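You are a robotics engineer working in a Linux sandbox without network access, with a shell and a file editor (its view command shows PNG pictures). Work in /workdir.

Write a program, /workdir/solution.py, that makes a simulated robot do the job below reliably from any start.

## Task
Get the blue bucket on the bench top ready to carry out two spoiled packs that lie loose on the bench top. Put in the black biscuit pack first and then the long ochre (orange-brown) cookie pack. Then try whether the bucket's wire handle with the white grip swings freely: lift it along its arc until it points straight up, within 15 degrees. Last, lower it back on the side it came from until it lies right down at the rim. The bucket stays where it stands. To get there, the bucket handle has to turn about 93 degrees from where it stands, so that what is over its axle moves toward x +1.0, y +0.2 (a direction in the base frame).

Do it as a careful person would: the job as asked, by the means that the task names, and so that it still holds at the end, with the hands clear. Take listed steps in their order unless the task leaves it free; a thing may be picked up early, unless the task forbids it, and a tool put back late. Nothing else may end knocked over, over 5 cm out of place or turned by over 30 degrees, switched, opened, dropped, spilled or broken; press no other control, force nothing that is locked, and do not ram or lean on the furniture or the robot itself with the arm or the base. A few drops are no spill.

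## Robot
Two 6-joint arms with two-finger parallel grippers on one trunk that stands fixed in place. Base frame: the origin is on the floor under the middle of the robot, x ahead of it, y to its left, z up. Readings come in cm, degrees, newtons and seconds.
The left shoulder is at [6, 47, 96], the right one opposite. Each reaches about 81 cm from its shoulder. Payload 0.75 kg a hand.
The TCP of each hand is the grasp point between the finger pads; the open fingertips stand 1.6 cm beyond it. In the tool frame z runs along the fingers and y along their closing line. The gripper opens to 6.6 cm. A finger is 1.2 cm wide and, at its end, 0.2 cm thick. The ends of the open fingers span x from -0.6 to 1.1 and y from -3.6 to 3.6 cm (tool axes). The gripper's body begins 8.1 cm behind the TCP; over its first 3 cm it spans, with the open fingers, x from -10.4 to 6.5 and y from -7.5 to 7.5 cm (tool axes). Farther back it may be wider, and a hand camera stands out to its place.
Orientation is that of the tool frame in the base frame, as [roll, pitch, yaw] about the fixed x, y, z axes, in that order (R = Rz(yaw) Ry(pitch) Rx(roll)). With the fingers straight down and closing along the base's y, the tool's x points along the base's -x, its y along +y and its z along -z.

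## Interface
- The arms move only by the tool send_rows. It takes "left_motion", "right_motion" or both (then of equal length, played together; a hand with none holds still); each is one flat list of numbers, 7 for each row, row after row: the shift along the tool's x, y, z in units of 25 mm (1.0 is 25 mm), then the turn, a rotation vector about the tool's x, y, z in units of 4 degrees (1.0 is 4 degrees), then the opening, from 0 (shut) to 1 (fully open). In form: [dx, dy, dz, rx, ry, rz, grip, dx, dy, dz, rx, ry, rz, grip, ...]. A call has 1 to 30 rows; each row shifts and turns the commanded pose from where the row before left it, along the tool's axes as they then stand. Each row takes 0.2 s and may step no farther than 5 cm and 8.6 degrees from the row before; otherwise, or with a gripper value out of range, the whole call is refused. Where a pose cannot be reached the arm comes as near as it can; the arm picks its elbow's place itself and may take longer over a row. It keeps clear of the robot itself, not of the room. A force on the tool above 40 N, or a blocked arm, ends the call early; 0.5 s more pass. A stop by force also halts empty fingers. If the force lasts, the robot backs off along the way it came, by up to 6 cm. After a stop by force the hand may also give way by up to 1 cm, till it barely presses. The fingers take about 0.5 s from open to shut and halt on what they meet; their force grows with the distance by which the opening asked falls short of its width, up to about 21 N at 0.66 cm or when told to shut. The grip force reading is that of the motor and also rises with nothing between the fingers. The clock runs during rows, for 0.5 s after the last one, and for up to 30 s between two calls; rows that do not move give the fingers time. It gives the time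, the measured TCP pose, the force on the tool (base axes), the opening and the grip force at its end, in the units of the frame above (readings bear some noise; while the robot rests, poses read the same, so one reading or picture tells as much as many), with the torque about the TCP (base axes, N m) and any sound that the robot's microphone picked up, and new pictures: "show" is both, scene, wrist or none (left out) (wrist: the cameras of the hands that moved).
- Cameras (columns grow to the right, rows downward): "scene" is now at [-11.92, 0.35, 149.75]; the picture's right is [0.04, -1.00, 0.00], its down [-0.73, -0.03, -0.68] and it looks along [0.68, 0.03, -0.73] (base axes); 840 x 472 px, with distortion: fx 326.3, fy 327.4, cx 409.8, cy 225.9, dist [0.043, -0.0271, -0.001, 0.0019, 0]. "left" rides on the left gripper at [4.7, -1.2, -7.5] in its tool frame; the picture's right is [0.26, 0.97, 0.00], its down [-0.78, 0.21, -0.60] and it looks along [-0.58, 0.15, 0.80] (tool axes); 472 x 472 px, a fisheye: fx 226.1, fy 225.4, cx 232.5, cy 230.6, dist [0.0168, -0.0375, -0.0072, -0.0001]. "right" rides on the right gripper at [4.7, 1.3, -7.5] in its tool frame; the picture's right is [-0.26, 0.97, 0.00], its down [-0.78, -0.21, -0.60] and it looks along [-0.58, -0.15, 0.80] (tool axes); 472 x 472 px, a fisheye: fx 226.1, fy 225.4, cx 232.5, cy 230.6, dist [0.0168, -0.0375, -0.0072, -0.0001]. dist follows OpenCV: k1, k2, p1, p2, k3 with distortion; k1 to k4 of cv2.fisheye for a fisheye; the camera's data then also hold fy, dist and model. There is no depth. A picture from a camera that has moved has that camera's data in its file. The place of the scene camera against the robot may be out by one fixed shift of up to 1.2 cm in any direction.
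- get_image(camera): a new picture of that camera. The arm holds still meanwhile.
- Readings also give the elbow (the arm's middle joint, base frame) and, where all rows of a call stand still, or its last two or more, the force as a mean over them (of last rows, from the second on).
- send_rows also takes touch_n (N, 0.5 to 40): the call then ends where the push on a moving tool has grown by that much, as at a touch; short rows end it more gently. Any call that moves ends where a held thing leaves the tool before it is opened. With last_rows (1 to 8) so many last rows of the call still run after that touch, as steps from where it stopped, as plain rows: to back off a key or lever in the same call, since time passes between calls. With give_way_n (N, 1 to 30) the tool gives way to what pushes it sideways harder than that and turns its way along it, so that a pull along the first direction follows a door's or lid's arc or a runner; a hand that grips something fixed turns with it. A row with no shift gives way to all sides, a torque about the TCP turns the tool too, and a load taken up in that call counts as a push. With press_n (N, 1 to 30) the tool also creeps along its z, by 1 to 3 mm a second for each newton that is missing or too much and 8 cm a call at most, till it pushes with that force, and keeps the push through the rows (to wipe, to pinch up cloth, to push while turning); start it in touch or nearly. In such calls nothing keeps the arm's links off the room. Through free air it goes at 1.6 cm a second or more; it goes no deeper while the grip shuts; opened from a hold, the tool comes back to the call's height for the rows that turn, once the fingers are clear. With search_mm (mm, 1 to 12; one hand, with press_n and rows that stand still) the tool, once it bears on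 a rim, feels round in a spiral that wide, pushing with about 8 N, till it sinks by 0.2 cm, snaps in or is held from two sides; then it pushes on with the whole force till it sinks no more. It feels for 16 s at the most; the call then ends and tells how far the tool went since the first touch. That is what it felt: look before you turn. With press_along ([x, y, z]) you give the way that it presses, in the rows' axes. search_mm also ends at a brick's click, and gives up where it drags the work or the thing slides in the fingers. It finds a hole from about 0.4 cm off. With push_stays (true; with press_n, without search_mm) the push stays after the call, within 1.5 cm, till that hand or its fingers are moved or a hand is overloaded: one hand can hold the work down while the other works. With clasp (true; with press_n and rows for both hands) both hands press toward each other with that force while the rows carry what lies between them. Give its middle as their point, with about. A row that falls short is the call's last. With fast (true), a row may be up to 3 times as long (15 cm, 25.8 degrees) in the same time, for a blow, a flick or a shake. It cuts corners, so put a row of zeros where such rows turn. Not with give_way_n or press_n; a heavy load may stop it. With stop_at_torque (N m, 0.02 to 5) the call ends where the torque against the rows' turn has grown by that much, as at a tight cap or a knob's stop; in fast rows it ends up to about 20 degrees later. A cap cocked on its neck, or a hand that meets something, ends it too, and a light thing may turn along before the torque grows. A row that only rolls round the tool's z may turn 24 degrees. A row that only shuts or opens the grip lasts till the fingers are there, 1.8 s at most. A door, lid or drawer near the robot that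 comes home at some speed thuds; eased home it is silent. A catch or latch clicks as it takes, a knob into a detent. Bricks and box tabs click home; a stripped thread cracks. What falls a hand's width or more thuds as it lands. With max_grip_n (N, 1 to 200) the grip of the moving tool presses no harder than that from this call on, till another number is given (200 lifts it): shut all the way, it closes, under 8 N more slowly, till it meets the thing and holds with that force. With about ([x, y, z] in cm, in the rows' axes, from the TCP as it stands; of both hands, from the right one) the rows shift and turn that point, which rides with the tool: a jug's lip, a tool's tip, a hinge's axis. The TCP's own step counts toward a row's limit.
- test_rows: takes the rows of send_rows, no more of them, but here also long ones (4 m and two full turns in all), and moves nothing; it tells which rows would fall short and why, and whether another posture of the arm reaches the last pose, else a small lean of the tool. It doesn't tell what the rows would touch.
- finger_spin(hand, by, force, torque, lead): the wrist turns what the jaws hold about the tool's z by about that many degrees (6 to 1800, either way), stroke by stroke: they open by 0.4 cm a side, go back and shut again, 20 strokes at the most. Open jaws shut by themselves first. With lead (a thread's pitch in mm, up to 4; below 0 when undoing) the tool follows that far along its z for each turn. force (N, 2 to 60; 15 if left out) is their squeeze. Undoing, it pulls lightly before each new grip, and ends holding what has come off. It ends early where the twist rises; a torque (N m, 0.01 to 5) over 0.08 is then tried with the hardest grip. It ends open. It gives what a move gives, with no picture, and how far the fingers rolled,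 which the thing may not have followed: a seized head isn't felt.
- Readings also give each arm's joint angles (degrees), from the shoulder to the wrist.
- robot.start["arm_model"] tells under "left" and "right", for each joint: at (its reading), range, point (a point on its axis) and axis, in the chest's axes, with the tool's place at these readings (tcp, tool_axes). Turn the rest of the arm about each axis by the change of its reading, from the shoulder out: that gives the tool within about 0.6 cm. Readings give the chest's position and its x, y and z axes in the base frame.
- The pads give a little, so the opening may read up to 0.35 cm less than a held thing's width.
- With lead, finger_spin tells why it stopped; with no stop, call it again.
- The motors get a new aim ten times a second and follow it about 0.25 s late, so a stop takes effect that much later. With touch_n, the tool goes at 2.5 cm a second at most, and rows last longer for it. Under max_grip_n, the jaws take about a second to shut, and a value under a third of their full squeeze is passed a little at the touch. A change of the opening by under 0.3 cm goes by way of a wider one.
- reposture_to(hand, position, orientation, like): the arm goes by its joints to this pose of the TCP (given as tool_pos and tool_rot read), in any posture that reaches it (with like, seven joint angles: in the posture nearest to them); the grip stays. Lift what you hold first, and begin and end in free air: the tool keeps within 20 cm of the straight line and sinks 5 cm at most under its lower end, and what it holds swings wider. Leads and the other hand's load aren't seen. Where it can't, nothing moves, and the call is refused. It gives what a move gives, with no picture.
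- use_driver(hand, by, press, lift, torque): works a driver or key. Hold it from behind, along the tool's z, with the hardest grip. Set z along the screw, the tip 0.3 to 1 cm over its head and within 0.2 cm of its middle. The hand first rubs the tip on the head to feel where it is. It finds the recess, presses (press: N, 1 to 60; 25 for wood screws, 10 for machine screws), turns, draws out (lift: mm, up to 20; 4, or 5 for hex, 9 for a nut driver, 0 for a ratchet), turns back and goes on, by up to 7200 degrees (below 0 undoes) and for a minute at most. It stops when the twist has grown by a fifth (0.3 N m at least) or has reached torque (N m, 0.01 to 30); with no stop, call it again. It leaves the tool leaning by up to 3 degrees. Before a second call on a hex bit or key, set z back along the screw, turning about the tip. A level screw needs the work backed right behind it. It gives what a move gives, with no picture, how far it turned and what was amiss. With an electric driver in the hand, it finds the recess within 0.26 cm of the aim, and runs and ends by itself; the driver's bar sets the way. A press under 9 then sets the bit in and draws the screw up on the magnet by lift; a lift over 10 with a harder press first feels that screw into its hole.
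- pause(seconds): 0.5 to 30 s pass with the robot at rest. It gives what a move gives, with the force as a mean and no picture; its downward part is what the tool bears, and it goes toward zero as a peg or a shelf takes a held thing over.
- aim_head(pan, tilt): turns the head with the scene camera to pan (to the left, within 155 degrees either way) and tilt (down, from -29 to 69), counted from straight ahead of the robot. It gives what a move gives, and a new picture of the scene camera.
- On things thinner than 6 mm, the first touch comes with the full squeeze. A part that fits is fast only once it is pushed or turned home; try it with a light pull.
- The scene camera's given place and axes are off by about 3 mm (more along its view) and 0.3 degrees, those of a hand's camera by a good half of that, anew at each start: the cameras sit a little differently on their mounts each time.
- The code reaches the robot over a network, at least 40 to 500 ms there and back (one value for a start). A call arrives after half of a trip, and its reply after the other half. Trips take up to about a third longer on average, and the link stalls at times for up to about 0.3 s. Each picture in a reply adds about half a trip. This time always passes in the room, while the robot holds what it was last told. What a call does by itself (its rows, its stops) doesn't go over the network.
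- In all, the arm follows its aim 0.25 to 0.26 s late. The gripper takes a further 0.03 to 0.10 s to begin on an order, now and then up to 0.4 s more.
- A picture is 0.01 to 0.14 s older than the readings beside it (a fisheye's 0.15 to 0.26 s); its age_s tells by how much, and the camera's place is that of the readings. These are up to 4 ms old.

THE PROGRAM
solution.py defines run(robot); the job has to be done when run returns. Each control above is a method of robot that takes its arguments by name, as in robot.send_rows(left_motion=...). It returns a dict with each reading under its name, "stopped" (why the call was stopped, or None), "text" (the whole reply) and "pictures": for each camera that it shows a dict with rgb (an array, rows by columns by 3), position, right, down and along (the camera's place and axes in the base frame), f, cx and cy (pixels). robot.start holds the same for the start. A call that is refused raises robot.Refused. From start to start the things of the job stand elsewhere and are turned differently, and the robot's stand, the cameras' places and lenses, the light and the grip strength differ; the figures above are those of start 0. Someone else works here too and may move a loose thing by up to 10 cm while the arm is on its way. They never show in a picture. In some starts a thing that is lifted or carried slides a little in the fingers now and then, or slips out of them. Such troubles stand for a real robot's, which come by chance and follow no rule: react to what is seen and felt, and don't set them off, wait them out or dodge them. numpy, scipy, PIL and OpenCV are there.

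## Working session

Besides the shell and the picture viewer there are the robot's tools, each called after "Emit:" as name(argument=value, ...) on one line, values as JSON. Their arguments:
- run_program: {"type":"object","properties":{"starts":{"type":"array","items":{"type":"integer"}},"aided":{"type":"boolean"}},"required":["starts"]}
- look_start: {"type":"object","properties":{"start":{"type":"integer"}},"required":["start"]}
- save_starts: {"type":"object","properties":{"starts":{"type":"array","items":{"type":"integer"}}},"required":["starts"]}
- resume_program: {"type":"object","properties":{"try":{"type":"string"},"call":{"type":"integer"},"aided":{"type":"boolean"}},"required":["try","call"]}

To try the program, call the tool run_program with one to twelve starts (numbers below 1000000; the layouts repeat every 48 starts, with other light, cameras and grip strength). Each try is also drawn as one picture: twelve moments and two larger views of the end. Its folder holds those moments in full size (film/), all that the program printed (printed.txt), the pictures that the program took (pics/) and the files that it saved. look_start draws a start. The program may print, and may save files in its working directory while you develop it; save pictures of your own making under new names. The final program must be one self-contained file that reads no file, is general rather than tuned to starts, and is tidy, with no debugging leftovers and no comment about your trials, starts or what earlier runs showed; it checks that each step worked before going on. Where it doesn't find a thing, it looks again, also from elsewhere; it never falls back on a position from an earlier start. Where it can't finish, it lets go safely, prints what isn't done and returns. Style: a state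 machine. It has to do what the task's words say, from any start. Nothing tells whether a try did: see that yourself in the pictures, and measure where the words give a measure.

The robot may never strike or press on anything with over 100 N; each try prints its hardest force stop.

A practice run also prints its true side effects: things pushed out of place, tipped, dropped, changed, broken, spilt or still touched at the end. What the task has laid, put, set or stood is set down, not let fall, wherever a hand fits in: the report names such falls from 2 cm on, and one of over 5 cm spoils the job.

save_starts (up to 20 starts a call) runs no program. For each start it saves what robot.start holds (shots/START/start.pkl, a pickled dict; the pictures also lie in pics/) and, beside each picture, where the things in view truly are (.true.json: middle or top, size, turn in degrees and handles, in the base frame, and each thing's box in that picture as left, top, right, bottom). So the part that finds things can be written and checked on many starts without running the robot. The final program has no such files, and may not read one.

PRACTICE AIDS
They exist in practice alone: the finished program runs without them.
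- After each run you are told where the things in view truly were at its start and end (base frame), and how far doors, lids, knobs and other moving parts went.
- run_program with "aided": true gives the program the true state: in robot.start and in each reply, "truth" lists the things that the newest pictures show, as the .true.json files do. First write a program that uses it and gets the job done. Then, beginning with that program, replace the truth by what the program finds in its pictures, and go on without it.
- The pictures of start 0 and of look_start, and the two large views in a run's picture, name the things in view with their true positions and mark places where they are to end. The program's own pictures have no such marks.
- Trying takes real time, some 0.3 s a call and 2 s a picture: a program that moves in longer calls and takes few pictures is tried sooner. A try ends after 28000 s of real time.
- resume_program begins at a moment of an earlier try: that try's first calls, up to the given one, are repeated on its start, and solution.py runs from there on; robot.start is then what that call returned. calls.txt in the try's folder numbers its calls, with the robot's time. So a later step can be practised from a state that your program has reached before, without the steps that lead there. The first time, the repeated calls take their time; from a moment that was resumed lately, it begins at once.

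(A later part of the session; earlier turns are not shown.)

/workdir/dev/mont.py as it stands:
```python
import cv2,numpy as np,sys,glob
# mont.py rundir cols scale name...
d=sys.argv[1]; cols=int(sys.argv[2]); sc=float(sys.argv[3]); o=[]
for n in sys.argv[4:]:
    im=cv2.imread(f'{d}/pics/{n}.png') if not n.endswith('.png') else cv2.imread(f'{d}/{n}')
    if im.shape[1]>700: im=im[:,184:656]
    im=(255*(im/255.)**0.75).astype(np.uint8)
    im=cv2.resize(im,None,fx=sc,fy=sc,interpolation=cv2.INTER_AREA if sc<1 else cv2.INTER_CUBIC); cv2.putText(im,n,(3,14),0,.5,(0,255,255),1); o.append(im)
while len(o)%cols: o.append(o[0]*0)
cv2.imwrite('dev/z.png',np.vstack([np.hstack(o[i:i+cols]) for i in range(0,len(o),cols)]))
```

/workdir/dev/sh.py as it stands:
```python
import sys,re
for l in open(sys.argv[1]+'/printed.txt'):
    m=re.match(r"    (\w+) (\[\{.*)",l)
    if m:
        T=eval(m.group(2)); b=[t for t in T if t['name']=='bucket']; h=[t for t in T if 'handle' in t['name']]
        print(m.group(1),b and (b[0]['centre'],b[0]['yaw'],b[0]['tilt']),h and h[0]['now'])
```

Emit:
run_program(starts=[0,1,14,4], aided=true)

```text
start 0: the program ran to its end; ended at 158 s after 102 calls; force stops 0; side effects: none; picture: runs/015_start0/film.png
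truly, at the start (base frame, cm): chocolate biscuit pack middle [39.6, -21.8, 88.7], turned 150.0 degrees; bucket middle [44.2, 7.9, 98.2], turned -81.0 degrees; cookie pack middle [47.7, 33.9, 88.3], turned -48.0 degrees; bucket handle middle [31.1, 5.8, 108.8], turned to 93.0 degrees (shut 93.0, open -93.0); stock carton left flap middle [63.8, -37.0, 108.6], turned to 52.3 degrees (shut -90.0, open 60.0)
truly, at the end (base frame, cm): chocolate biscuit pack middle [39.6, -21.8, 88.7], turned 150.0 degrees; bucket middle [43.8, 7.8, 98.2], turned -82.0 degrees; cookie pack middle [47.7, 33.9, 88.3], turned -48.0 degrees; bucket handle middle [30.6, 5.9, 108.8], turned to 93.0 degrees (shut 93.0, open -93.0); stock carton left flap middle [63.8, -37.0, 108.6], turned to 52.3 degrees (shut -90.0, open 60.0)
truly, parts that move: bucket handle turns from 93 (shut) to -93 (open) degrees: 93 at the start, 2.1 to 93 on the way, 93 at the end; stock carton left flap turns from -90 (shut) to 60 (open) degrees: 52.3 at the start, 52.3 to 52.3 on the way, 52.3 at the end; clear key slides from 0 (shut) to 3 (open) mm: -0 at the start, -0 to -0 on the way, -0 at the end; print key slides from 0 (shut) to 3 (open) mm: -0 at the start, -0 to -0 on the way, -0 at the end
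28.0, 27.6, 26.5], 'yaw': -82.0, 'tilt': 0, 'foot_top_z': [85.0, 111.5]}, {'name': 'bucket handle', 'centre': [31.0, 6.0, 112.7], 'handles': [[29.7, 5.8, 113.0]], 'moves': 'turns', 'axis': [0.14, -0.99, 0.0], 'pivot': [43.8, 7.8, 109.5], 'now': 76.0, 'shut_open': [93.0, -93.0]}]
sink left t 139.5 p [ 28.46   4.53 113.37] err [0.04 0.04 0.04] f [1.1, 5.1, 1.0] w 3.81 0.2 q [-87.  19.  87.  88.  92. -15.] trim [-0.1 -0.9 -0.2 -0.1 -0.1 -0.5] 
sink left t 140.4 p [ 28.43   4.41 112.78] err [ 0.01 -0.08  0.15] f [0.4, -2.2, 5.4] w 3.81 1.0 q [-87.  20.  87.  88.  91. -17.] trim [-0.1 -0.9 -0.  -0.1 -0.1 -0.5] 
    5 [{'name': 'bucket', 'centre': [43.8, 7.8, 98.2], 'size': [28.0, 27.6, 26.5], 'yaw': -82.0, 'tilt': 0, 'foot_top_z': [85.0, 111.5]}, {'name': 'bucket handle', 'centre': [30.8, 5.9, 111.6], 'handles': [[29.5, 5.7, 111.8]], 'moves': 'turns', 'axis': [0.14, -0.99, 0.0], 'pivot': [43.8, 7.8, 109.5], 'now': 81.1, 'shut_open': [93.0, -93.0]}]
sink left t 142.8 p [ 28.35   4.48 111.97] err [-0.08 -0.    0.04] f [0.3, -2.2, 5.5] w 3.81 0.3 q [-87.  20.  89.  88.  91. -18.] trim [-0.  -0.8 -0.1 -0.2 -0.1 -0.3] 
sink left t 143.8 p [ 28.34   4.43 111.25] err [-0.08 -0.06  0.02] f [-0.2, -2.4, 5.3] w 3.81 0.1 q [-87.  21.  89.  88.  91. -19.] trim [ 0.  -0.7 -0.3 -0.3  0.1 -0.2] 
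sink left t 145.0 p [ 28.33   4.47 109.72] err [0.01 0.01 0.05] f [1.3, -1.6, 4.7] w 3.81 0.0 q [-87.  22.  91.  88.  91. -22.] trim [ 0.  -0.7 -0.3 -0.3  0.  -0.1] 
    8 [{'name': 'bucket', 'centre': [43.8, 7.8, 98.2], 'size': [28.0, 27.6, 26.5], 'yaw': -82.0, 'tilt': 0, 'foot_top_z': [85.0, 111.5]}, {'name': 'bucket handle', 'centre': [30.6, 5.9, 108.8], 'handles': [[29.3, 5.7, 108.7]], 'moves': 'turns', 'axis': [0.14, -0.99, 0.0], 'pivot': [43.8, 7.8, 109.5], 'now': 93.0, 'shut_open': [93.0, -93.0]}]
    out [{'name': 'bucket', 'centre': [43.8, 7.8, 98.2], 'size': [28.0, 27.6, 26.5], 'yaw': -82.0, 'tilt': 0, 'foot_top_z': [85.0, 111.5]}, {'name': 'bucket handle', 'centre': [30.6, 5.9, 108.8], 'handles': [[29.3, 5.7, 108.7]], 'moves': 'turns', 'axis': [0.14, -0.99, 0.0], 'pivot': [43.8, 7.8, 109.5], 'now': 93.0, 'shut_open': [93.0, -93.0]}]
    home [{'name': 'bucket', 'centre': [43.8, 7.8, 98.2], 'size': [28.0, 27.6, 26.5], 'yaw': -82.0, 'tilt': 0, 'foot_top_z': [85.0, 111.5]}, {'name': 'bucket handle', 'centre': [30.6, 5.9, 108.8], 'handles': [[29.3, 5.7, 108.7]], 'moves': 'turns', 'axis': [0.14, -0.99, 0.0], 'pivot': [43.8, 7.8, 109.5], 'now': 93.0, 'shut_open': [93.0, -93.0]}]

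start 1: the program crashed; ended at 134 s after 81 calls; force stops 0; side effects: bucket/bail is still touched; bucket is still touched; picture: runs/015_start1/film.png
truly, at the start (base frame, cm): chocolate biscuit pack middle [41.2, -28.5, 88.7], turned -102.0 degrees; bucket middle [48.2, -3.0, 98.2], turned 175.0 degrees; cookie pack middle [41.9, 25.4, 88.3], turned -83.0 degrees; bucket handle middle [49.3, 10.2, 108.8], turned to 93.0 degrees (shut 93.0, open -93.0); stock carton left flap middle [53.8, -42.0, 108.6], turned to 52.3 degrees (shut -90.0, open 60.0); print key middle [64.0, 49.5, 93.3], slid to -0.0 (shut 0.0, open 0.3); clear key middle [64.0, 44.5, 93.3], slid to -0.0 (shut 0.0, open 0.3)
truly, at the end (base frame, cm): chocolate biscuit pack middle [41.2, -28.5, 88.7], turned -102.0 degrees; bucket middle [47.0, -1.8, 98.1], turned 175.0 degrees; cookie pack middle [41.9, 25.4, 88.3], turned -83.0 degrees; bucket handle middle [48.2, 11.0, 112.5], turned to 76.3 degrees (shut 93.0, open -93.0); stock carton left flap middle [53.8, -42.0, 108.6], turned to 52.3 degrees (shut -90.0, open 60.0); checked cloth middle [58.5, 24.4, 86.9], its own corners [[55.6, 23.6, 85.1], [61.9, 17.8, 85.3], [52.6, 22.1, 85.2], [56.0, 37.9, 85.5]], 17% lying open
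truly, parts that move: bucket handle turns from 93 (shut) to -93 (open) degrees: 93 at the start, 3.2 to 93 on the way, 76.3 at the end; stock carton left flap turns from -90 (shut) to 60 (open) degrees: 52.3 at the start, 52.3 to 52.3 on the way, 52.3 at the end; print key slides from 0 (shut) to 3 (open) mm: -0 at the start, -0 to -0 on the way, -0 at the end; clear key slides from 0 (shut) to 3 (open) mm: -0 at the start, -0 to -0 on the way, -0 at the end; stock carton back flap turns from -90 (shut) to 60 (open) degrees: 38.2 at the start, 38.2 to 38.2 on the way, 38.2 at the end
[ 0.3 -0.9 -0.  -0.8 -0.   0.3] 
    back [{'name': 'bucket', 'centre': [48.1, -3.0, 98.2], 'size': [28.0, 27.6, 26.5], 'yaw': 176.0, 'tilt': 0, 'foot_top_z': [85.0, 111.5]}, {'name': 'bucket handle', 'centre': [48.9, 8.2, 116.6], 'handles': [[49.0, 9.3, 117.3]], 'moves': 'turns', 'axis': [-1.0, 0.07, 0.0], 'pivot': [48.1, -3.0, 109.5], 'now': 57.6, 'shut_open': [93.0, -93.0]}]
sink left t 125.9 p [ 41.45   8.13 116.07] err [-0.08  0.11  0.53] f [-0.2, -2.4, 6.3] w 2.42 0.4 q [-34.   1.  99. -82.  39.   8.] trim [ 0.3 -0.5 -0.1 -0.8  0.3  0.2] 
sink left t 127.3 p [ 41.39   9.06 114.94] err [0.15 0.   0.15] f [0.3, -3.0, 6.2] w 2.42 0.4 q [-31.   2. 102. -91.  44.  16.] trim [ 0.3 -0.5  0.1 -0.7  0.5 -0. ] 
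sink left t 128.4 p [ 40.96  10.12 114.09] err [0.08 0.05 0.02] f [1.6, -2.4, 5.4] w 2.42 0.9 q [-29.   2. 106. -97.  50.  21.] trim [ 0.2 -0.6  0.2 -0.7  0.4  0.1] 
sink left t 129.6 p [ 40.64  10.91 113.52] err [0.06 0.01 0.14] f [1.3, -2.5, 6.2] w 2.42 0.3 q [ -28.    3.  109. -102.   54.   25.] trim [ 0.2 -0.6  0.3 -0.6  0.3 -0. ] 
    3 [{'name': 'bucket', 'centre': [47.1, -1.8, 98.2], 'size': [28.0, 27.6, 26.5], 'yaw': 175.0, 'tilt': 0, 'foot_top_z': [85.0, 111.5]}, {'name': 'bucket handle', 'centre': [48.2, 11.0, 112.8], 'handles': [[48.3, 12.3, 113.1]], 'moves': 'turns', 'axis': [-1.0, 0.08, 0.0], 'pivot': [47.1, -1.8, 109.5], 'now': 75.6, 'shut_open': [93.0, -93.0]}]
sink left t 132.0 p [ 40.61  11.03 113.26] err [-0.05  0.08  0.59] f [3.4, -4.0, 9.2] w 2.34 0.1 q [ -28.    3.  109. -103.   55.   27.] trim [ 0.1 -0.3  0.4 -0.4  0.3 -0.1] 
sink left t 133.0 p [ 40.62  11.08 113.12] err [-0.09  0.11  1.15] f [1.3, -2.1, 14.7] w 2.26 0.0 q [ -27.    3.  110. -104.   55.   28.] trim [0.1 0.3 0.6 0.  0.1 0. ] 
    5 [{'name': 'bucket', 'centre': [47.0, -1.8, 98.1], 'size': [28.0, 27.6, 26.5], 'yaw': 175.0, 'tilt': 0, 'foot_top_z': [84.8, 111.4]}, {'name': 'bucket handle', 'centre': [48.2, 11.0, 112.5], 'handles': [[48.3, 12.3, 112.8]], 'moves': 'turns', 'axis': [-1.0, 0.09, 0.0], 'pivot': [47.0, -1.8, 109.3], 'now': 76.3, 'shut_open': [93.0, -93.0]}]
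Traceback (most recent call last):
  File "solution.py", line 1200, in run
    if A.off(q)>0.8: raise Trouble('stuck')
                     ^^^^^^^^^^^^^^^^^^^^^^
<run_path>.Trouble: stuck

start 14: the program ran to its end; ended at 164 s after 102 calls; force stops 0; side effects: none; picture: runs/015_start14/film.png
truly, at the start (base frame, cm): chocolate biscuit pack middle [40.8, -27.3, 88.7], turned -60.0 degrees; bucket middle [37.8, -1.5, 98.2], turned 84.0 degrees; cookie pack middle [40.3, 35.0, 88.3], turned 132.0 degrees; stock carton left flap middle [53.8, -37.0, 108.6], turned to 52.3 degrees (shut -90.0, open 60.0); clear key middle [64.0, 49.5, 93.3], slid to -0.0 (shut 0.0, open 0.3); print key middle [64.0, 54.5, 93.3], slid to -0.0 (shut 0.0, open 0.3); checked cloth middle [58.5, 29.4, 86.9], its own corners [[55.6, 28.6, 85.1], [61.9, 22.8, 85.3], [52.6, 27.1, 85.2], [56.0, 42.9, 85.5]], 17% lying open
truly, at the end (base frame, cm): chocolate biscuit pack middle [40.8, -27.3, 88.7], turned -60.0 degrees; bucket middle [37.5, -1.2, 98.2], turned 87.0 degrees; cookie pack middle [40.3, 35.0, 88.3], turned 132.0 degrees; bucket handle middle [50.8, -1.8, 108.8], turned to 93.0 degrees (shut 93.0, open -93.0); stock carton left flap middle [53.8, -37.0, 108.6], turned to 52.3 degrees (shut -90.0, open 60.0); clear key middle [64.0, 49.5, 93.3], slid to -0.0 (shut 0.0, open 0.3); print key middle [64.0, 54.5, 93.3], slid to -0.0 (shut 0.0, open 0.3); checked cloth middle [58.5, 29.4, 86.9], its own corners [[55.6, 28.6, 85.1], [61.9, 22.8, 85.3], [52.6, 27.1, 85.2], [56.0, 42.9, 85.5]], 17% lying open
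truly, parts that move: stock carton left flap turns from -90 (shut) to 60 (open) degrees: 52.3 at the start, 52.3 to 52.3 on the way, 52.3 at the end; clear key slides from 0 (shut) to 3 (open) mm: -0 at the start, -0 to -0 on the way, -0 at the end; print key slides from 0 (shut) to 3 (open) mm: -0 at the start, -0 to -0 on the way, -0 at the end; bucket handle turns from 93 (shut) to -93 (open) degrees: 93 at the start, 8.3 to 93 on the way, 93 at the end; stock carton back flap turns from -90 (shut) to 60 (open) degrees: 38.2 at the start, 38.2 to 38.2 on the way, 38.2 at the end; spray bottle trigger turns from 0 (shut) to 20 (open) degrees: -0 at the start, -0 to -0 on the way, -0 at the end; station power switch turns from -12 (shut) to 12 (open) degrees: 12 at the start, 12 to 12 on the way, 12 at the end
, 27.6, 26.5], 'yaw': 87.0, 'tilt': 0, 'foot_top_z': [85.0, 111.5]}, {'name': 'bucket handle', 'centre': [50.4, -1.8, 112.5], 'handles': [[51.7, -1.9, 112.8]], 'moves': 'turns', 'axis': [0.05, 1.0, 0.0], 'pivot': [37.5, -1.2, 109.5], 'now': 76.9, 'shut_open': [93.0, -93.0]}]
sink left t 144.4 p [ 51.     8.17 112.34] err [ 0.12 -0.01 -0.25] f [-27.5, 10.5, -4.6] w 2.41 0.2 q [-21.  44.  49. -91.  87.   2.] trim [ 0.1 -1.1  0.7 -0.8  0.1  0.8] 
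sink left t 145.6 p [ 51.05   8.15 111.83] err [ 0.11  0.05 -0.06] f [6.6, -2.3, 4.1] w 2.41 0.2 q [-21.  45.  49. -91.  88.   3.] trim [ 0.  -1.3  0.9 -0.7  0.   0.8] 
    5 [{'name': 'bucket', 'centre': [37.5, -1.2, 98.2], 'size': [28.0, 27.6, 26.5], 'yaw': 87.0, 'tilt': 0, 'foot_top_z': [85.0, 111.5]}, {'name': 'bucket handle', 'centre': [50.7, -1.8, 110.7], 'handles': [[52.0, -1.9, 110.9]], 'moves': 'turns', 'axis': [0.05, 1.0, 0.0], 'pivot': [37.5, -1.2, 109.5], 'now': 84.7, 'shut_open': [93.0, -93.0]}]
sink left t 148.8 p [ 51.01   8.18 111.21] err [0.03 0.13 0.01] f [8.7, -4.3, 5.7] w 2.41 0.7 q [-21.  45.  50. -91.  88.   5.] trim [-0.1 -1.3  0.9 -0.7 -0.1  0.7] 
sink left t 149.9 p [ 51.15   8.12 110.55] err [0.16 0.09 0.06] f [9.9, -2.3, 4.4] w 2.41 1.0 q [-21.  45.  51. -91.  88.   6.] trim [-0.2 -1.2  0.9 -0.7  0.   0.7] 
sink left t 151.0 p [ 51.     8.09 110.14] err [0.02 0.04 0.17] f [7.1, -2.4, 5.8] w 2.41 0.5 q [-21.  45.  51. -91.  88.   6.] trim [-0.2 -1.1  0.9 -0.7  0.1  0.8] 
    8 [{'name': 'bucket', 'centre': [37.5, -1.2, 98.2], 'size': [28.0, 27.6, 26.5], 'yaw': 87.0, 'tilt': 0, 'foot_top_z': [85.0, 111.5]}, {'name': 'bucket handle', 'centre': [50.8, -1.8, 108.8], 'handles': [[52.1, -1.9, 108.7]], 'moves': 'turns', 'axis': [0.05, 1.0, 0.0], 'pivot': [37.5, -1.2, 109.5], 'now': 93.0, 'shut_open': [93.0, -93.0]}]
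    out [{'name': 'bucket', 'centre': [37.5, -1.2, 98.2], 'size': [28.0, 27.6, 26.5], 'yaw': 87.0, 'tilt': 0, 'foot_top_z': [85.0, 111.5]}, {'name': 'bucket handle', 'centre': [50.8, -1.8, 108.8], 'handles': [[52.1, -1.9, 108.7]], 'moves': 'turns', 'axis': [0.05, 1.0, 0.0], 'pivot': [37.5, -1.2, 109.5], 'now': 93.0, 'shut_open': [93.0, -93.0]}]
    home [{'name': 'bucket', 'centre': [37.5, -1.2, 98.2], 'size': [28.0, 27.6, 26.5], 'yaw': 87.0, 'tilt': 0, 'foot_top_z': [85.0, 111.5]}, {'name': 'bucket handle', 'centre': [50.8, -1.8, 108.8], 'handles': [[52.1, -1.9, 108.7]], 'moves': 'turns', 'axis': [0.05, 1.0, 0.0], 'pivot': [37.5, -1.2, 109.5], 'now': 93.0, 'shut_open': [93.0, -93.0]}]

start 4: the program ran to its end; ended at 186 s after 96 calls; force stops 0; side effects: none; picture: runs/015_start4/film.png
truly, at the start (base frame, cm): chocolate biscuit pack middle [50.2, -28.8, 88.7], turned 130.0 degrees; bucket middle [56.0, -5.8, 98.2], turned -179.0 degrees; cookie pack middle [36.8, 22.3, 88.3], turned 88.0 degrees; bucket handle middle [55.7, 7.5, 108.8], turned to 93.0 degrees (shut 93.0, open -93.0); stock carton left flap middle [53.8, -42.0, 108.6], turned to 52.3 degrees (shut -90.0, open 60.0); clear key middle [64.0, 44.5, 93.3], slid to -0.0 (shut 0.0, open 0.3); print key middle [64.0, 49.5, 93.3], slid to -0.0 (shut 0.0, open 0.3)
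truly, at the end (base frame, cm): chocolate biscuit pack middle [50.2, -28.8, 88.7], turned 130.0 degrees; bucket middle [55.7, -5.8, 98.2], turned -177.0 degrees; cookie pack middle [36.8, 22.3, 88.3], turned 88.0 degrees; bucket handle middle [55.1, 7.4, 108.8], turned to 93.0 degrees (shut 93.0, open -93.0); stock carton left flap middle [53.8, -42.0, 108.6], turned to 52.3 degrees (shut -90.0, open 60.0); print key middle [64.0, 49.5, 93.3], slid to -0.0 (shut 0.0, open 0.3); clear key middle [64.0, 44.5, 93.3], slid to -0.0 (shut 0.0, open 0.3); station power switch middle [69.6, 47.0, 93.2], turned to 12.0 degrees (shut -12.0, open 12.0)
truly, parts that move: bucket handle turns from 93 (shut) to -93 (open) degrees: 93 at the start, 4.2 to 93 on the way, 93 at the end; stock carton left flap turns from -90 (shut) to 60 (open) degrees: 52.3 at the start, 52.3 to 52.3 on the way, 52.3 at the end; clear key slides from 0 (shut) to 3 (open) mm: -0 at the start, -0 to -0 on the way, -0 at the end; print key slides from 0 (shut) to 3 (open) mm: -0 at the start, -0 to -0 on the way, -0 at the end; stock carton back flap turns from -90 (shut) to 60 (open) degrees: 38.2 at the start, 38.2 to 38.2 on the way, 38.2 at the end; station power switch turns from -12 (shut) to 12 (open) degrees: 12 at the start, 12 to 12 on the way, 12 at the end
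], 'yaw': -178.0, 'tilt': 0, 'foot_top_z': [85.0, 111.5]}, {'name': 'bucket handle', 'centre': [55.2, 7.0, 113.0], 'handles': [[55.1, 8.3, 113.3]], 'moves': 'turns', 'axis': [-1.0, -0.04, 0.0], 'pivot': [55.7, -5.8, 109.5], 'now': 74.8, 'shut_open': [93.0, -93.0]}]
sink left t 162.0 p [ 44.46   5.02 113.05] err [-0.15  0.02  0.43] f [2.4, -5.7, 2.9] w 2.42 0.5 q [-62.  15.  96. 108.  51. -27.] trim [ 0.  -1.3  0.   0.1 -0.1 -0.5] 
sink left t 163.3 p [ 44.55   5.14 112.45] err [-0.13  0.08  0.54] f [-0.9, -2.6, 5.2] w 2.42 0.1 q [-62.  15.  97. 110.  51. -28.] trim [ 0.1 -0.9 -0.  -0.  -0.1 -0.4] 
    5 [{'name': 'bucket', 'centre': [55.7, -5.8, 98.2], 'size': [28.0, 27.6, 26.5], 'yaw': -178.0, 'tilt': 0, 'foot_top_z': [85.0, 111.5]}, {'name': 'bucket handle', 'centre': [55.2, 7.3, 111.8], 'handles': [[55.1, 8.6, 112.0]], 'moves': 'turns', 'axis': [-1.0, -0.04, 0.0], 'pivot': [55.7, -5.8, 109.5], 'now': 80.1, 'shut_open': [93.0, -93.0]}]
sink left t 167.1 p [ 44.74   5.12 111.38] err [0.03 0.02 0.16] f [-0.1, -2.2, 5.3] w 2.42 0.5 q [-62.  16.  98. 111.  51. -30.] trim [-0.  -0.7 -0.1 -0.5  0.1 -0.1] 
sink left t 168.3 p [ 44.77   5.2  110.57] err [0.07 0.07 0.05] f [1.4, -1.8, 5.2] w 2.42 0.9 q [-62.  16.  98. 112.  51. -31.] trim [-0.1 -0.7 -0.2 -0.7  0.2  0.1] 
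sink left t 169.6 p [ 44.74   5.09 109.89] err [ 0.05 -0.03 -0.07] f [1.6, -0.5, 4.1] w 2.42 0.0 q [-62.  17.  99. 112.  52. -32.] trim [-0.2 -0.8 -0.1 -0.7  0.1  0.1] 
    8 [{'name': 'bucket', 'centre': [55.7, -5.8, 98.2], 'size': [28.0, 27.6, 26.5], 'yaw': -177.0, 'tilt': 0, 'foot_top_z': [85.0, 111.5]}, {'name': 'bucket handle', 'centre': [55.1, 7.4, 108.8], 'handles': [[55.1, 8.7, 108.7]], 'moves': 'turns', 'axis': [-1.0, -0.04, 0.0], 'pivot': [55.7, -5.8, 109.5], 'now': 93.0, 'shut_open': [93.0, -93.0]}]
    out [{'name': 'bucket', 'centre': [55.7, -5.8, 98.2], 'size': [28.0, 27.6, 26.5], 'yaw': -177.0, 'tilt': 0, 'foot_top_z': [85.0, 111.5]}, {'name': 'bucket handle', 'centre': [55.1, 7.4, 108.8], 'handles': [[55.1, 8.7, 108.7]], 'moves': 'turns', 'axis': [-1.0, -0.04, 0.0], 'pivot': [55.7, -5.8, 109.5], 'now': 93.0, 'shut_open': [93.0, -93.0]}]
    home [{'name': 'bucket', 'centre': [55.7, -5.8, 98.2], 'size': [28.0, 27.6, 26.5], 'yaw': -177.0, 'tilt': 0, 'foot_top_z': [85.0, 111.5]}, {'name': 'bucket handle', 'centre': [55.1, 7.4, 108.8], 'handles': [[55.1, 8.7, 108.7]], 'moves': 'turns', 'axis': [-1.0, -0.04, 0.0], 'pivot': [55.7, -5.8, 109.5], 'now': 93.0, 'shut_open': [93.0, -93.0]}]
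```

```bash
cd /workdir; for s in 0 1 14 4; do echo == $s; python3 dev/sh.py runs/015_start$s | tr '\n' ';' | sed 's/, 98.2//g'; echo; grep -E "^(close|Swing|left|right|true)" runs/015_start$s/printed.txt | cut -c1-200; done; grep -E "^(rise|top|back|sink)" runs/015_start1/printed.txt | cut -c1-110;  python3 dev/mont.py runs/015_start1 4 0.9 $(ls runs/015_start1/pics | grep left.png | tail -8 | sed 's/.png//')
```

```text
== 0
entry ([44.2, 7.9], -81.0, 0) 93.0;3 ([44.2, 7.9], -81.0, 0) 80.7;5 ([44.2, 7.9], -81.0, 0) 75.7;8 ([44.2, 7.9], -81.0, 0) 65.8;top ([44.1, 7.9], -81.0, 0) 2.1;back ([44.1, 7.9], -81.0, 0) 58.5;3 ([43.8, 7.8], -82.0, 0) 76.0;5 ([43.8, 7.8], -82.0, 0) 81.1;8 ([43.8, 7.8], -82.0, 0) 93.0;out ([43.8, 7.8], -82.0, 0) 93.0;home ([43.8, 7.8], -82.0, 0) 93.0;
true Bucket(foot=array([44.2,  7.9, 85. ]), yaw=-171.0)
left [True, True, True, True] [-1.72  0.45 -0.21  3.73 -1.63  2.3   0.06  0.06] [ 0.22 -0.13 -0.27 -0.03 -0.07  0.  ] Bucket(foot=array([44.28,  7.9 , 85.  ]), yaw=np.float64(190.0))
right [True, True, True, True] [-1.5  -0.08  0.28  2.56  1.02  0.88  0.05  0.04] [-0.22  0.02  0.13  0.04 -0.03  0.  ] Bucket(foot=array([44.  ,  7.62, 85.  ]), yaw=np.float64(187.0))
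Swing(side='left', catch=Catch(radius=1.0, opening=3.8, tips=14.15, depth=2.6), flip=1, shape=array([  0.  ,  -4.85,  -1.5 ,  -0.79, -36.15,  16.9 ,  -0.08])) [0.2, 1.5, 1.5, 1.7]
close view True [0.09 0.09 0.02] Bucket(foot=array([43.98,  7.63, 85.  ]), yaw=np.float64(190.0)) 0.3752274425748547 [ 0.68  0.3  -0.89  0.17  0.16  0.65]
close view True [ 0.04 -0.1   0.  ] Bucket(foot=array([43.99,  7.63, 85.  ]), yaw=np.float64(190.0)) 0.2733290006527714 [ 0.11  0.09 -0.31  0.04 -0.04  0.29]
== 1
entry ([48.2, -3.0], 175.0, 0) 93.0;3 ([48.2, -3.0], 175.0, 0) 83.5;5 ([48.2, -3.0], 175.0, 0) 75.1;8 ([48.2, -3.1], 176.0, 0) 64.7;top ([48.1, -3.1], 176.0, 0) 3.2;back ([48.1, -3.0], 176.0, 0) 57.6;3 ([47.1, -1.8], 175.0, 0) 75.6;5 ([47.0, -1.8, 98.1], 175.0, 0) 76.3;
true Bucket(foot=array([48.2, -3. , 85. ]), yaw=85.0)
left [True, True, True, True] [-0.77  0.28 -0.17  3.79  0.1  -0.23  0.13 -0.06] [ 0.17 -0.07  0.16  0.02 -0.    0.  ] Bucket(foot=array([48.56, -2.44, 85.  ]), yaw=np.float64(87.0))
right [True, True, True, True] [ 0.16  0.09 -0.07  0.09 -0.16 -2.09 -0.23  0.18] [-0.02 -0.02 -0.18 -0.04 -0.07 -0.01] Bucket(foot=array([48.1 , -2.86, 85.  ]), yaw=np.float64(84.0))
Swing(side='left', catch=Catch(radius=0.2, opening=2.4, tips=13.95, depth=2.3), flip=-1, shape=array([ 34.07, -18.5 ,  -3.51,  -0.65,  15.59,  14.28,  -1.14])) [1.6, 1.7, 1.8, 2.5]
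close view True [-0.04 -0.   -0.04] Bucket(foot=array([48.1 , -2.85, 85.  ]), yaw=np.float64(84.0)) 0.6416024584453555 [-0.05 -0.19 -0.3  -0.37 -0.01 -0.23]
close view True [ 0.04 -0.02  0.03] Bucket(foot=array([48.1 , -2.86, 85.  ]), yaw=np.float64(84.0)) 0.49488100937846957 [ 0.02  0.01 -0.35 -0.37 -0.07 -0.06]
== 14
entry ([37.8, -1.5], 84.0, 0) 93.0;3 ([37.8, -1.5], 84.0, 0) 81.8;5 ([37.8, -1.5], 85.0, 0) 74.5;8 ([37.5, -1.5], 86.0, 0) 61.0;top ([37.4, -1.3], 87.0, 0) 8.4;back ([37.4, -1.3], 87.0, 0) 57.5;3 ([37.5, -1.2], 87.0, 0) 76.9;5 ([37.5, -1.2], 87.0, 0) 84.7;8 ([37.5, -1.2], 87.0, 0) 93.0;out ([37.5, -1.2], 87.0, 0) 93.0;home ([37.5, -1.2], 87.0, 0) 93.0;
true Bucket(foot=array([37.8, -1.5, 85. ]), yaw=-6.0)
left [True, True, True, True] [-0.87 -0.21 -0.05  1.05 -2.31 -2.88  0.06  0.12] [-0.    0.11 -0.06 -0.08 -0.01 -0.01] Bucket(foot=array([38.03, -1.57, 85.  ]), yaw=np.float64(352.0))
right [True, True, True, True] [ 0.75  0.62 -0.47 -1.58 -1.49 -2.48  0.01 -0.  ] [-0.09 -0.17  0.15  0.01 -0.04 -0.  ] Bucket(foot=array([38.16, -1.53, 85.  ]), yaw=np.float64(352.0))
Swing(side='left', catch=Catch(radius=0.2, opening=2.4, tips=13.95, depth=2.3), flip=-1, shape=array([46.89, 32.2 ,  0.7 , -0.23,  5.63, -3.01,  1.69])) [1.8, 2.0, 3.9, 6.3]
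close view False [0.   0.02 0.07] Bucket(foot=array([38.16, -1.53, 85.  ]), yaw=np.float64(352.0)) 1.0168082396232372 [ 0.49  0.6  -0.56  0.18 -0.76  0.58]
close view False [-0.01  0.    0.01] Bucket(foot=array([38.16, -1.53, 85.  ]), yaw=np.float64(352.0)) 1.409350695874126 [ 0.51  0.54 -0.46  0.19 -0.71  0.51]
== 4
entry ([56.0, -5.8], -179.0, 0) 93.0;3 ([56.0, -5.8], -179.0, 0) 81.7;5 ([56.0, -5.8], -178.0, 0) 74.2;8 ([56.0, -6.0], -178.0, 0) 60.9;top ([56.0, -6.0], -178.0, 0) 4.2;back ([55.9, -5.9], -178.0, 0) 53.3;3 ([55.7, -5.8], -178.0, 0) 74.8;5 ([55.7, -5.8], -178.0, 0) 80.1;8 ([55.7, -5.8], -177.0, 0) 93.0;out ([55.7, -5.8], -177.0, 0) 93.0;home ([55.7, -5.8], -177.0, 0) 93.0;
true Bucket(foot=array([56. , -5.8, 85. ]), yaw=-269.0)
left [True, True, True, True] [ 1.15 -0.38  0.26 -2.91  1.21  0.59  0.18 -0.21] [ 0.1  -0.08 -0.06 -0.05 -0.01 -0.  ] Bucket(foot=array([55.86, -5.97, 85.  ]), yaw=np.float64(92.0))
right [True, True, True, True] [-0.1  -0.2  -0.01 -0.58  1.27 -1.73  0.11  0.21] [ 0.08  0.02  0.2  -0.   -0.06 -0.01] Bucket(foot=array([55.71, -6.11, 85.  ]), yaw=np.float64(92.0))
Swing(side='left', catch=Catch(radius=0.2, opening=2.4, tips=13.95, depth=2.3), flip=1, shape=array([42.69, 30.  , -0.16, -1.1 , 29.25, 19.17,  5.36])) [1.8, 1.8, 2.1, 2.2]
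close view True [-0.04 -0.04 -0.12] Bucket(foot=array([55.72, -6.12, 85.  ]), yaw=np.float64(92.0)) 0.5514177328779039 [ 0.3   0.05 -0.62  0.61  0.22  0.39]
close view True [ 0.06 -0.04 -0.01] Bucket(foot=array([55.72, -6.12, 85.  ]), yaw=np.float64(92.0)) 0.5860601848911913 [ 0.2  -0.23 -0.58  0.52  0.24  0.01]
rise left t 89.9 p [ 40.79  10.9  109.34] err [ 0.07 -0.13 -0.59] f [1.3, 1.3, -9.7] w 2.42 0.1 q [ -27.    7.
rise left t 91.1 p [ 40.77  10.95 110.35] err [ 0.04 -0.08 -0.21] f [6.5, -1.4, -6.6] w 2.42 0.9 q [ -27.    5
rise left t 92.1 p [ 40.71  10.96 111.07] err [-0.08  0.06 -0.19] f [1.7, 1.7, -11.4] w 2.42 0.2 q [ -28.    5
rise left t 93.0 p [ 40.79  10.82 111.8 ] err [ 0.03 -0.07 -0.16] f [1.0, 2.3, -9.9] w 2.42 0.1 q [ -28.    4.
rise left t 95.5 p [ 40.74  10.83 112.66] err [ 0.04 -0.03 -0.  ] f [0.8, 1.3, -11.0] w 2.42 0.1 q [ -28.    4
rise left t 96.4 p [ 40.61  10.85 113.49] err [-0.02  0.03  0.12] f [1.9, 0.4, -9.0] w 2.42 0.6 q [ -28.    3.
rise left t 99.0 p [ 40.96  10.04 114.08] err [0.03 0.06 0.02] f [1.9, 1.2, -9.9] w 2.42 0.5 q [-29.   2. 106.
rise left t 100.2 p [ 41.24   8.93 114.87] err [-0.04 -0.05  0.1 ] f [0.0, 3.0, -8.2] w 2.42 0.2 q [-32.   2. 
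rise left t 101.6 p [ 41.56   8.03 115.55] err [0.03 0.01 0.02] f [1.2, 1.4, -9.1] w 2.42 0.3 q [-34.   2.  99
top left t 113.3 p [ 40.46  -2.3  121.74] err [0.02 0.06 0.16] f [6.0, -14.4, 10.9] w 2.42 0.2 q [-64.  33.  2
back left t 122.3 p [ 41.39   7.05 116.83] err [-0.05  0.02 -0.19] f [15.5, -11.3, 4.3] w 2.42 0.4 q [-38.   1
sink left t 125.9 p [ 41.45   8.13 116.07] err [-0.08  0.11  0.53] f [-0.2, -2.4, 6.3] w 2.42 0.4 q [-34.   1.
sink left t 127.3 p [ 41.39   9.06 114.94] err [0.15 0.   0.15] f [0.3, -3.0, 6.2] w 2.42 0.4 q [-31.   2. 102
sink left t 128.4 p [ 40.96  10.12 114.09] err [0.08 0.05 0.02] f [1.6, -2.4, 5.4] w 2.42 0.9 q [-29.   2. 106
sink left t 129.6 p [ 40.64  10.91 113.52] err [0.06 0.01 0.14] f [1.3, -2.5, 6.2] w 2.42 0.3 q [ -28.    3.  
sink left t 132.0 p [ 40.61  11.03 113.26] err [-0.05  0.08  0.59] f [3.4, -4.0, 9.2] w 2.34 0.1 q [ -28.    3
sink left t 133.0 p [ 40.62  11.08 113.12] err [-0.09  0.11  1.15] f [1.3, -2.1, 14.7] w 2.26 0.0 q [ -27.    
```

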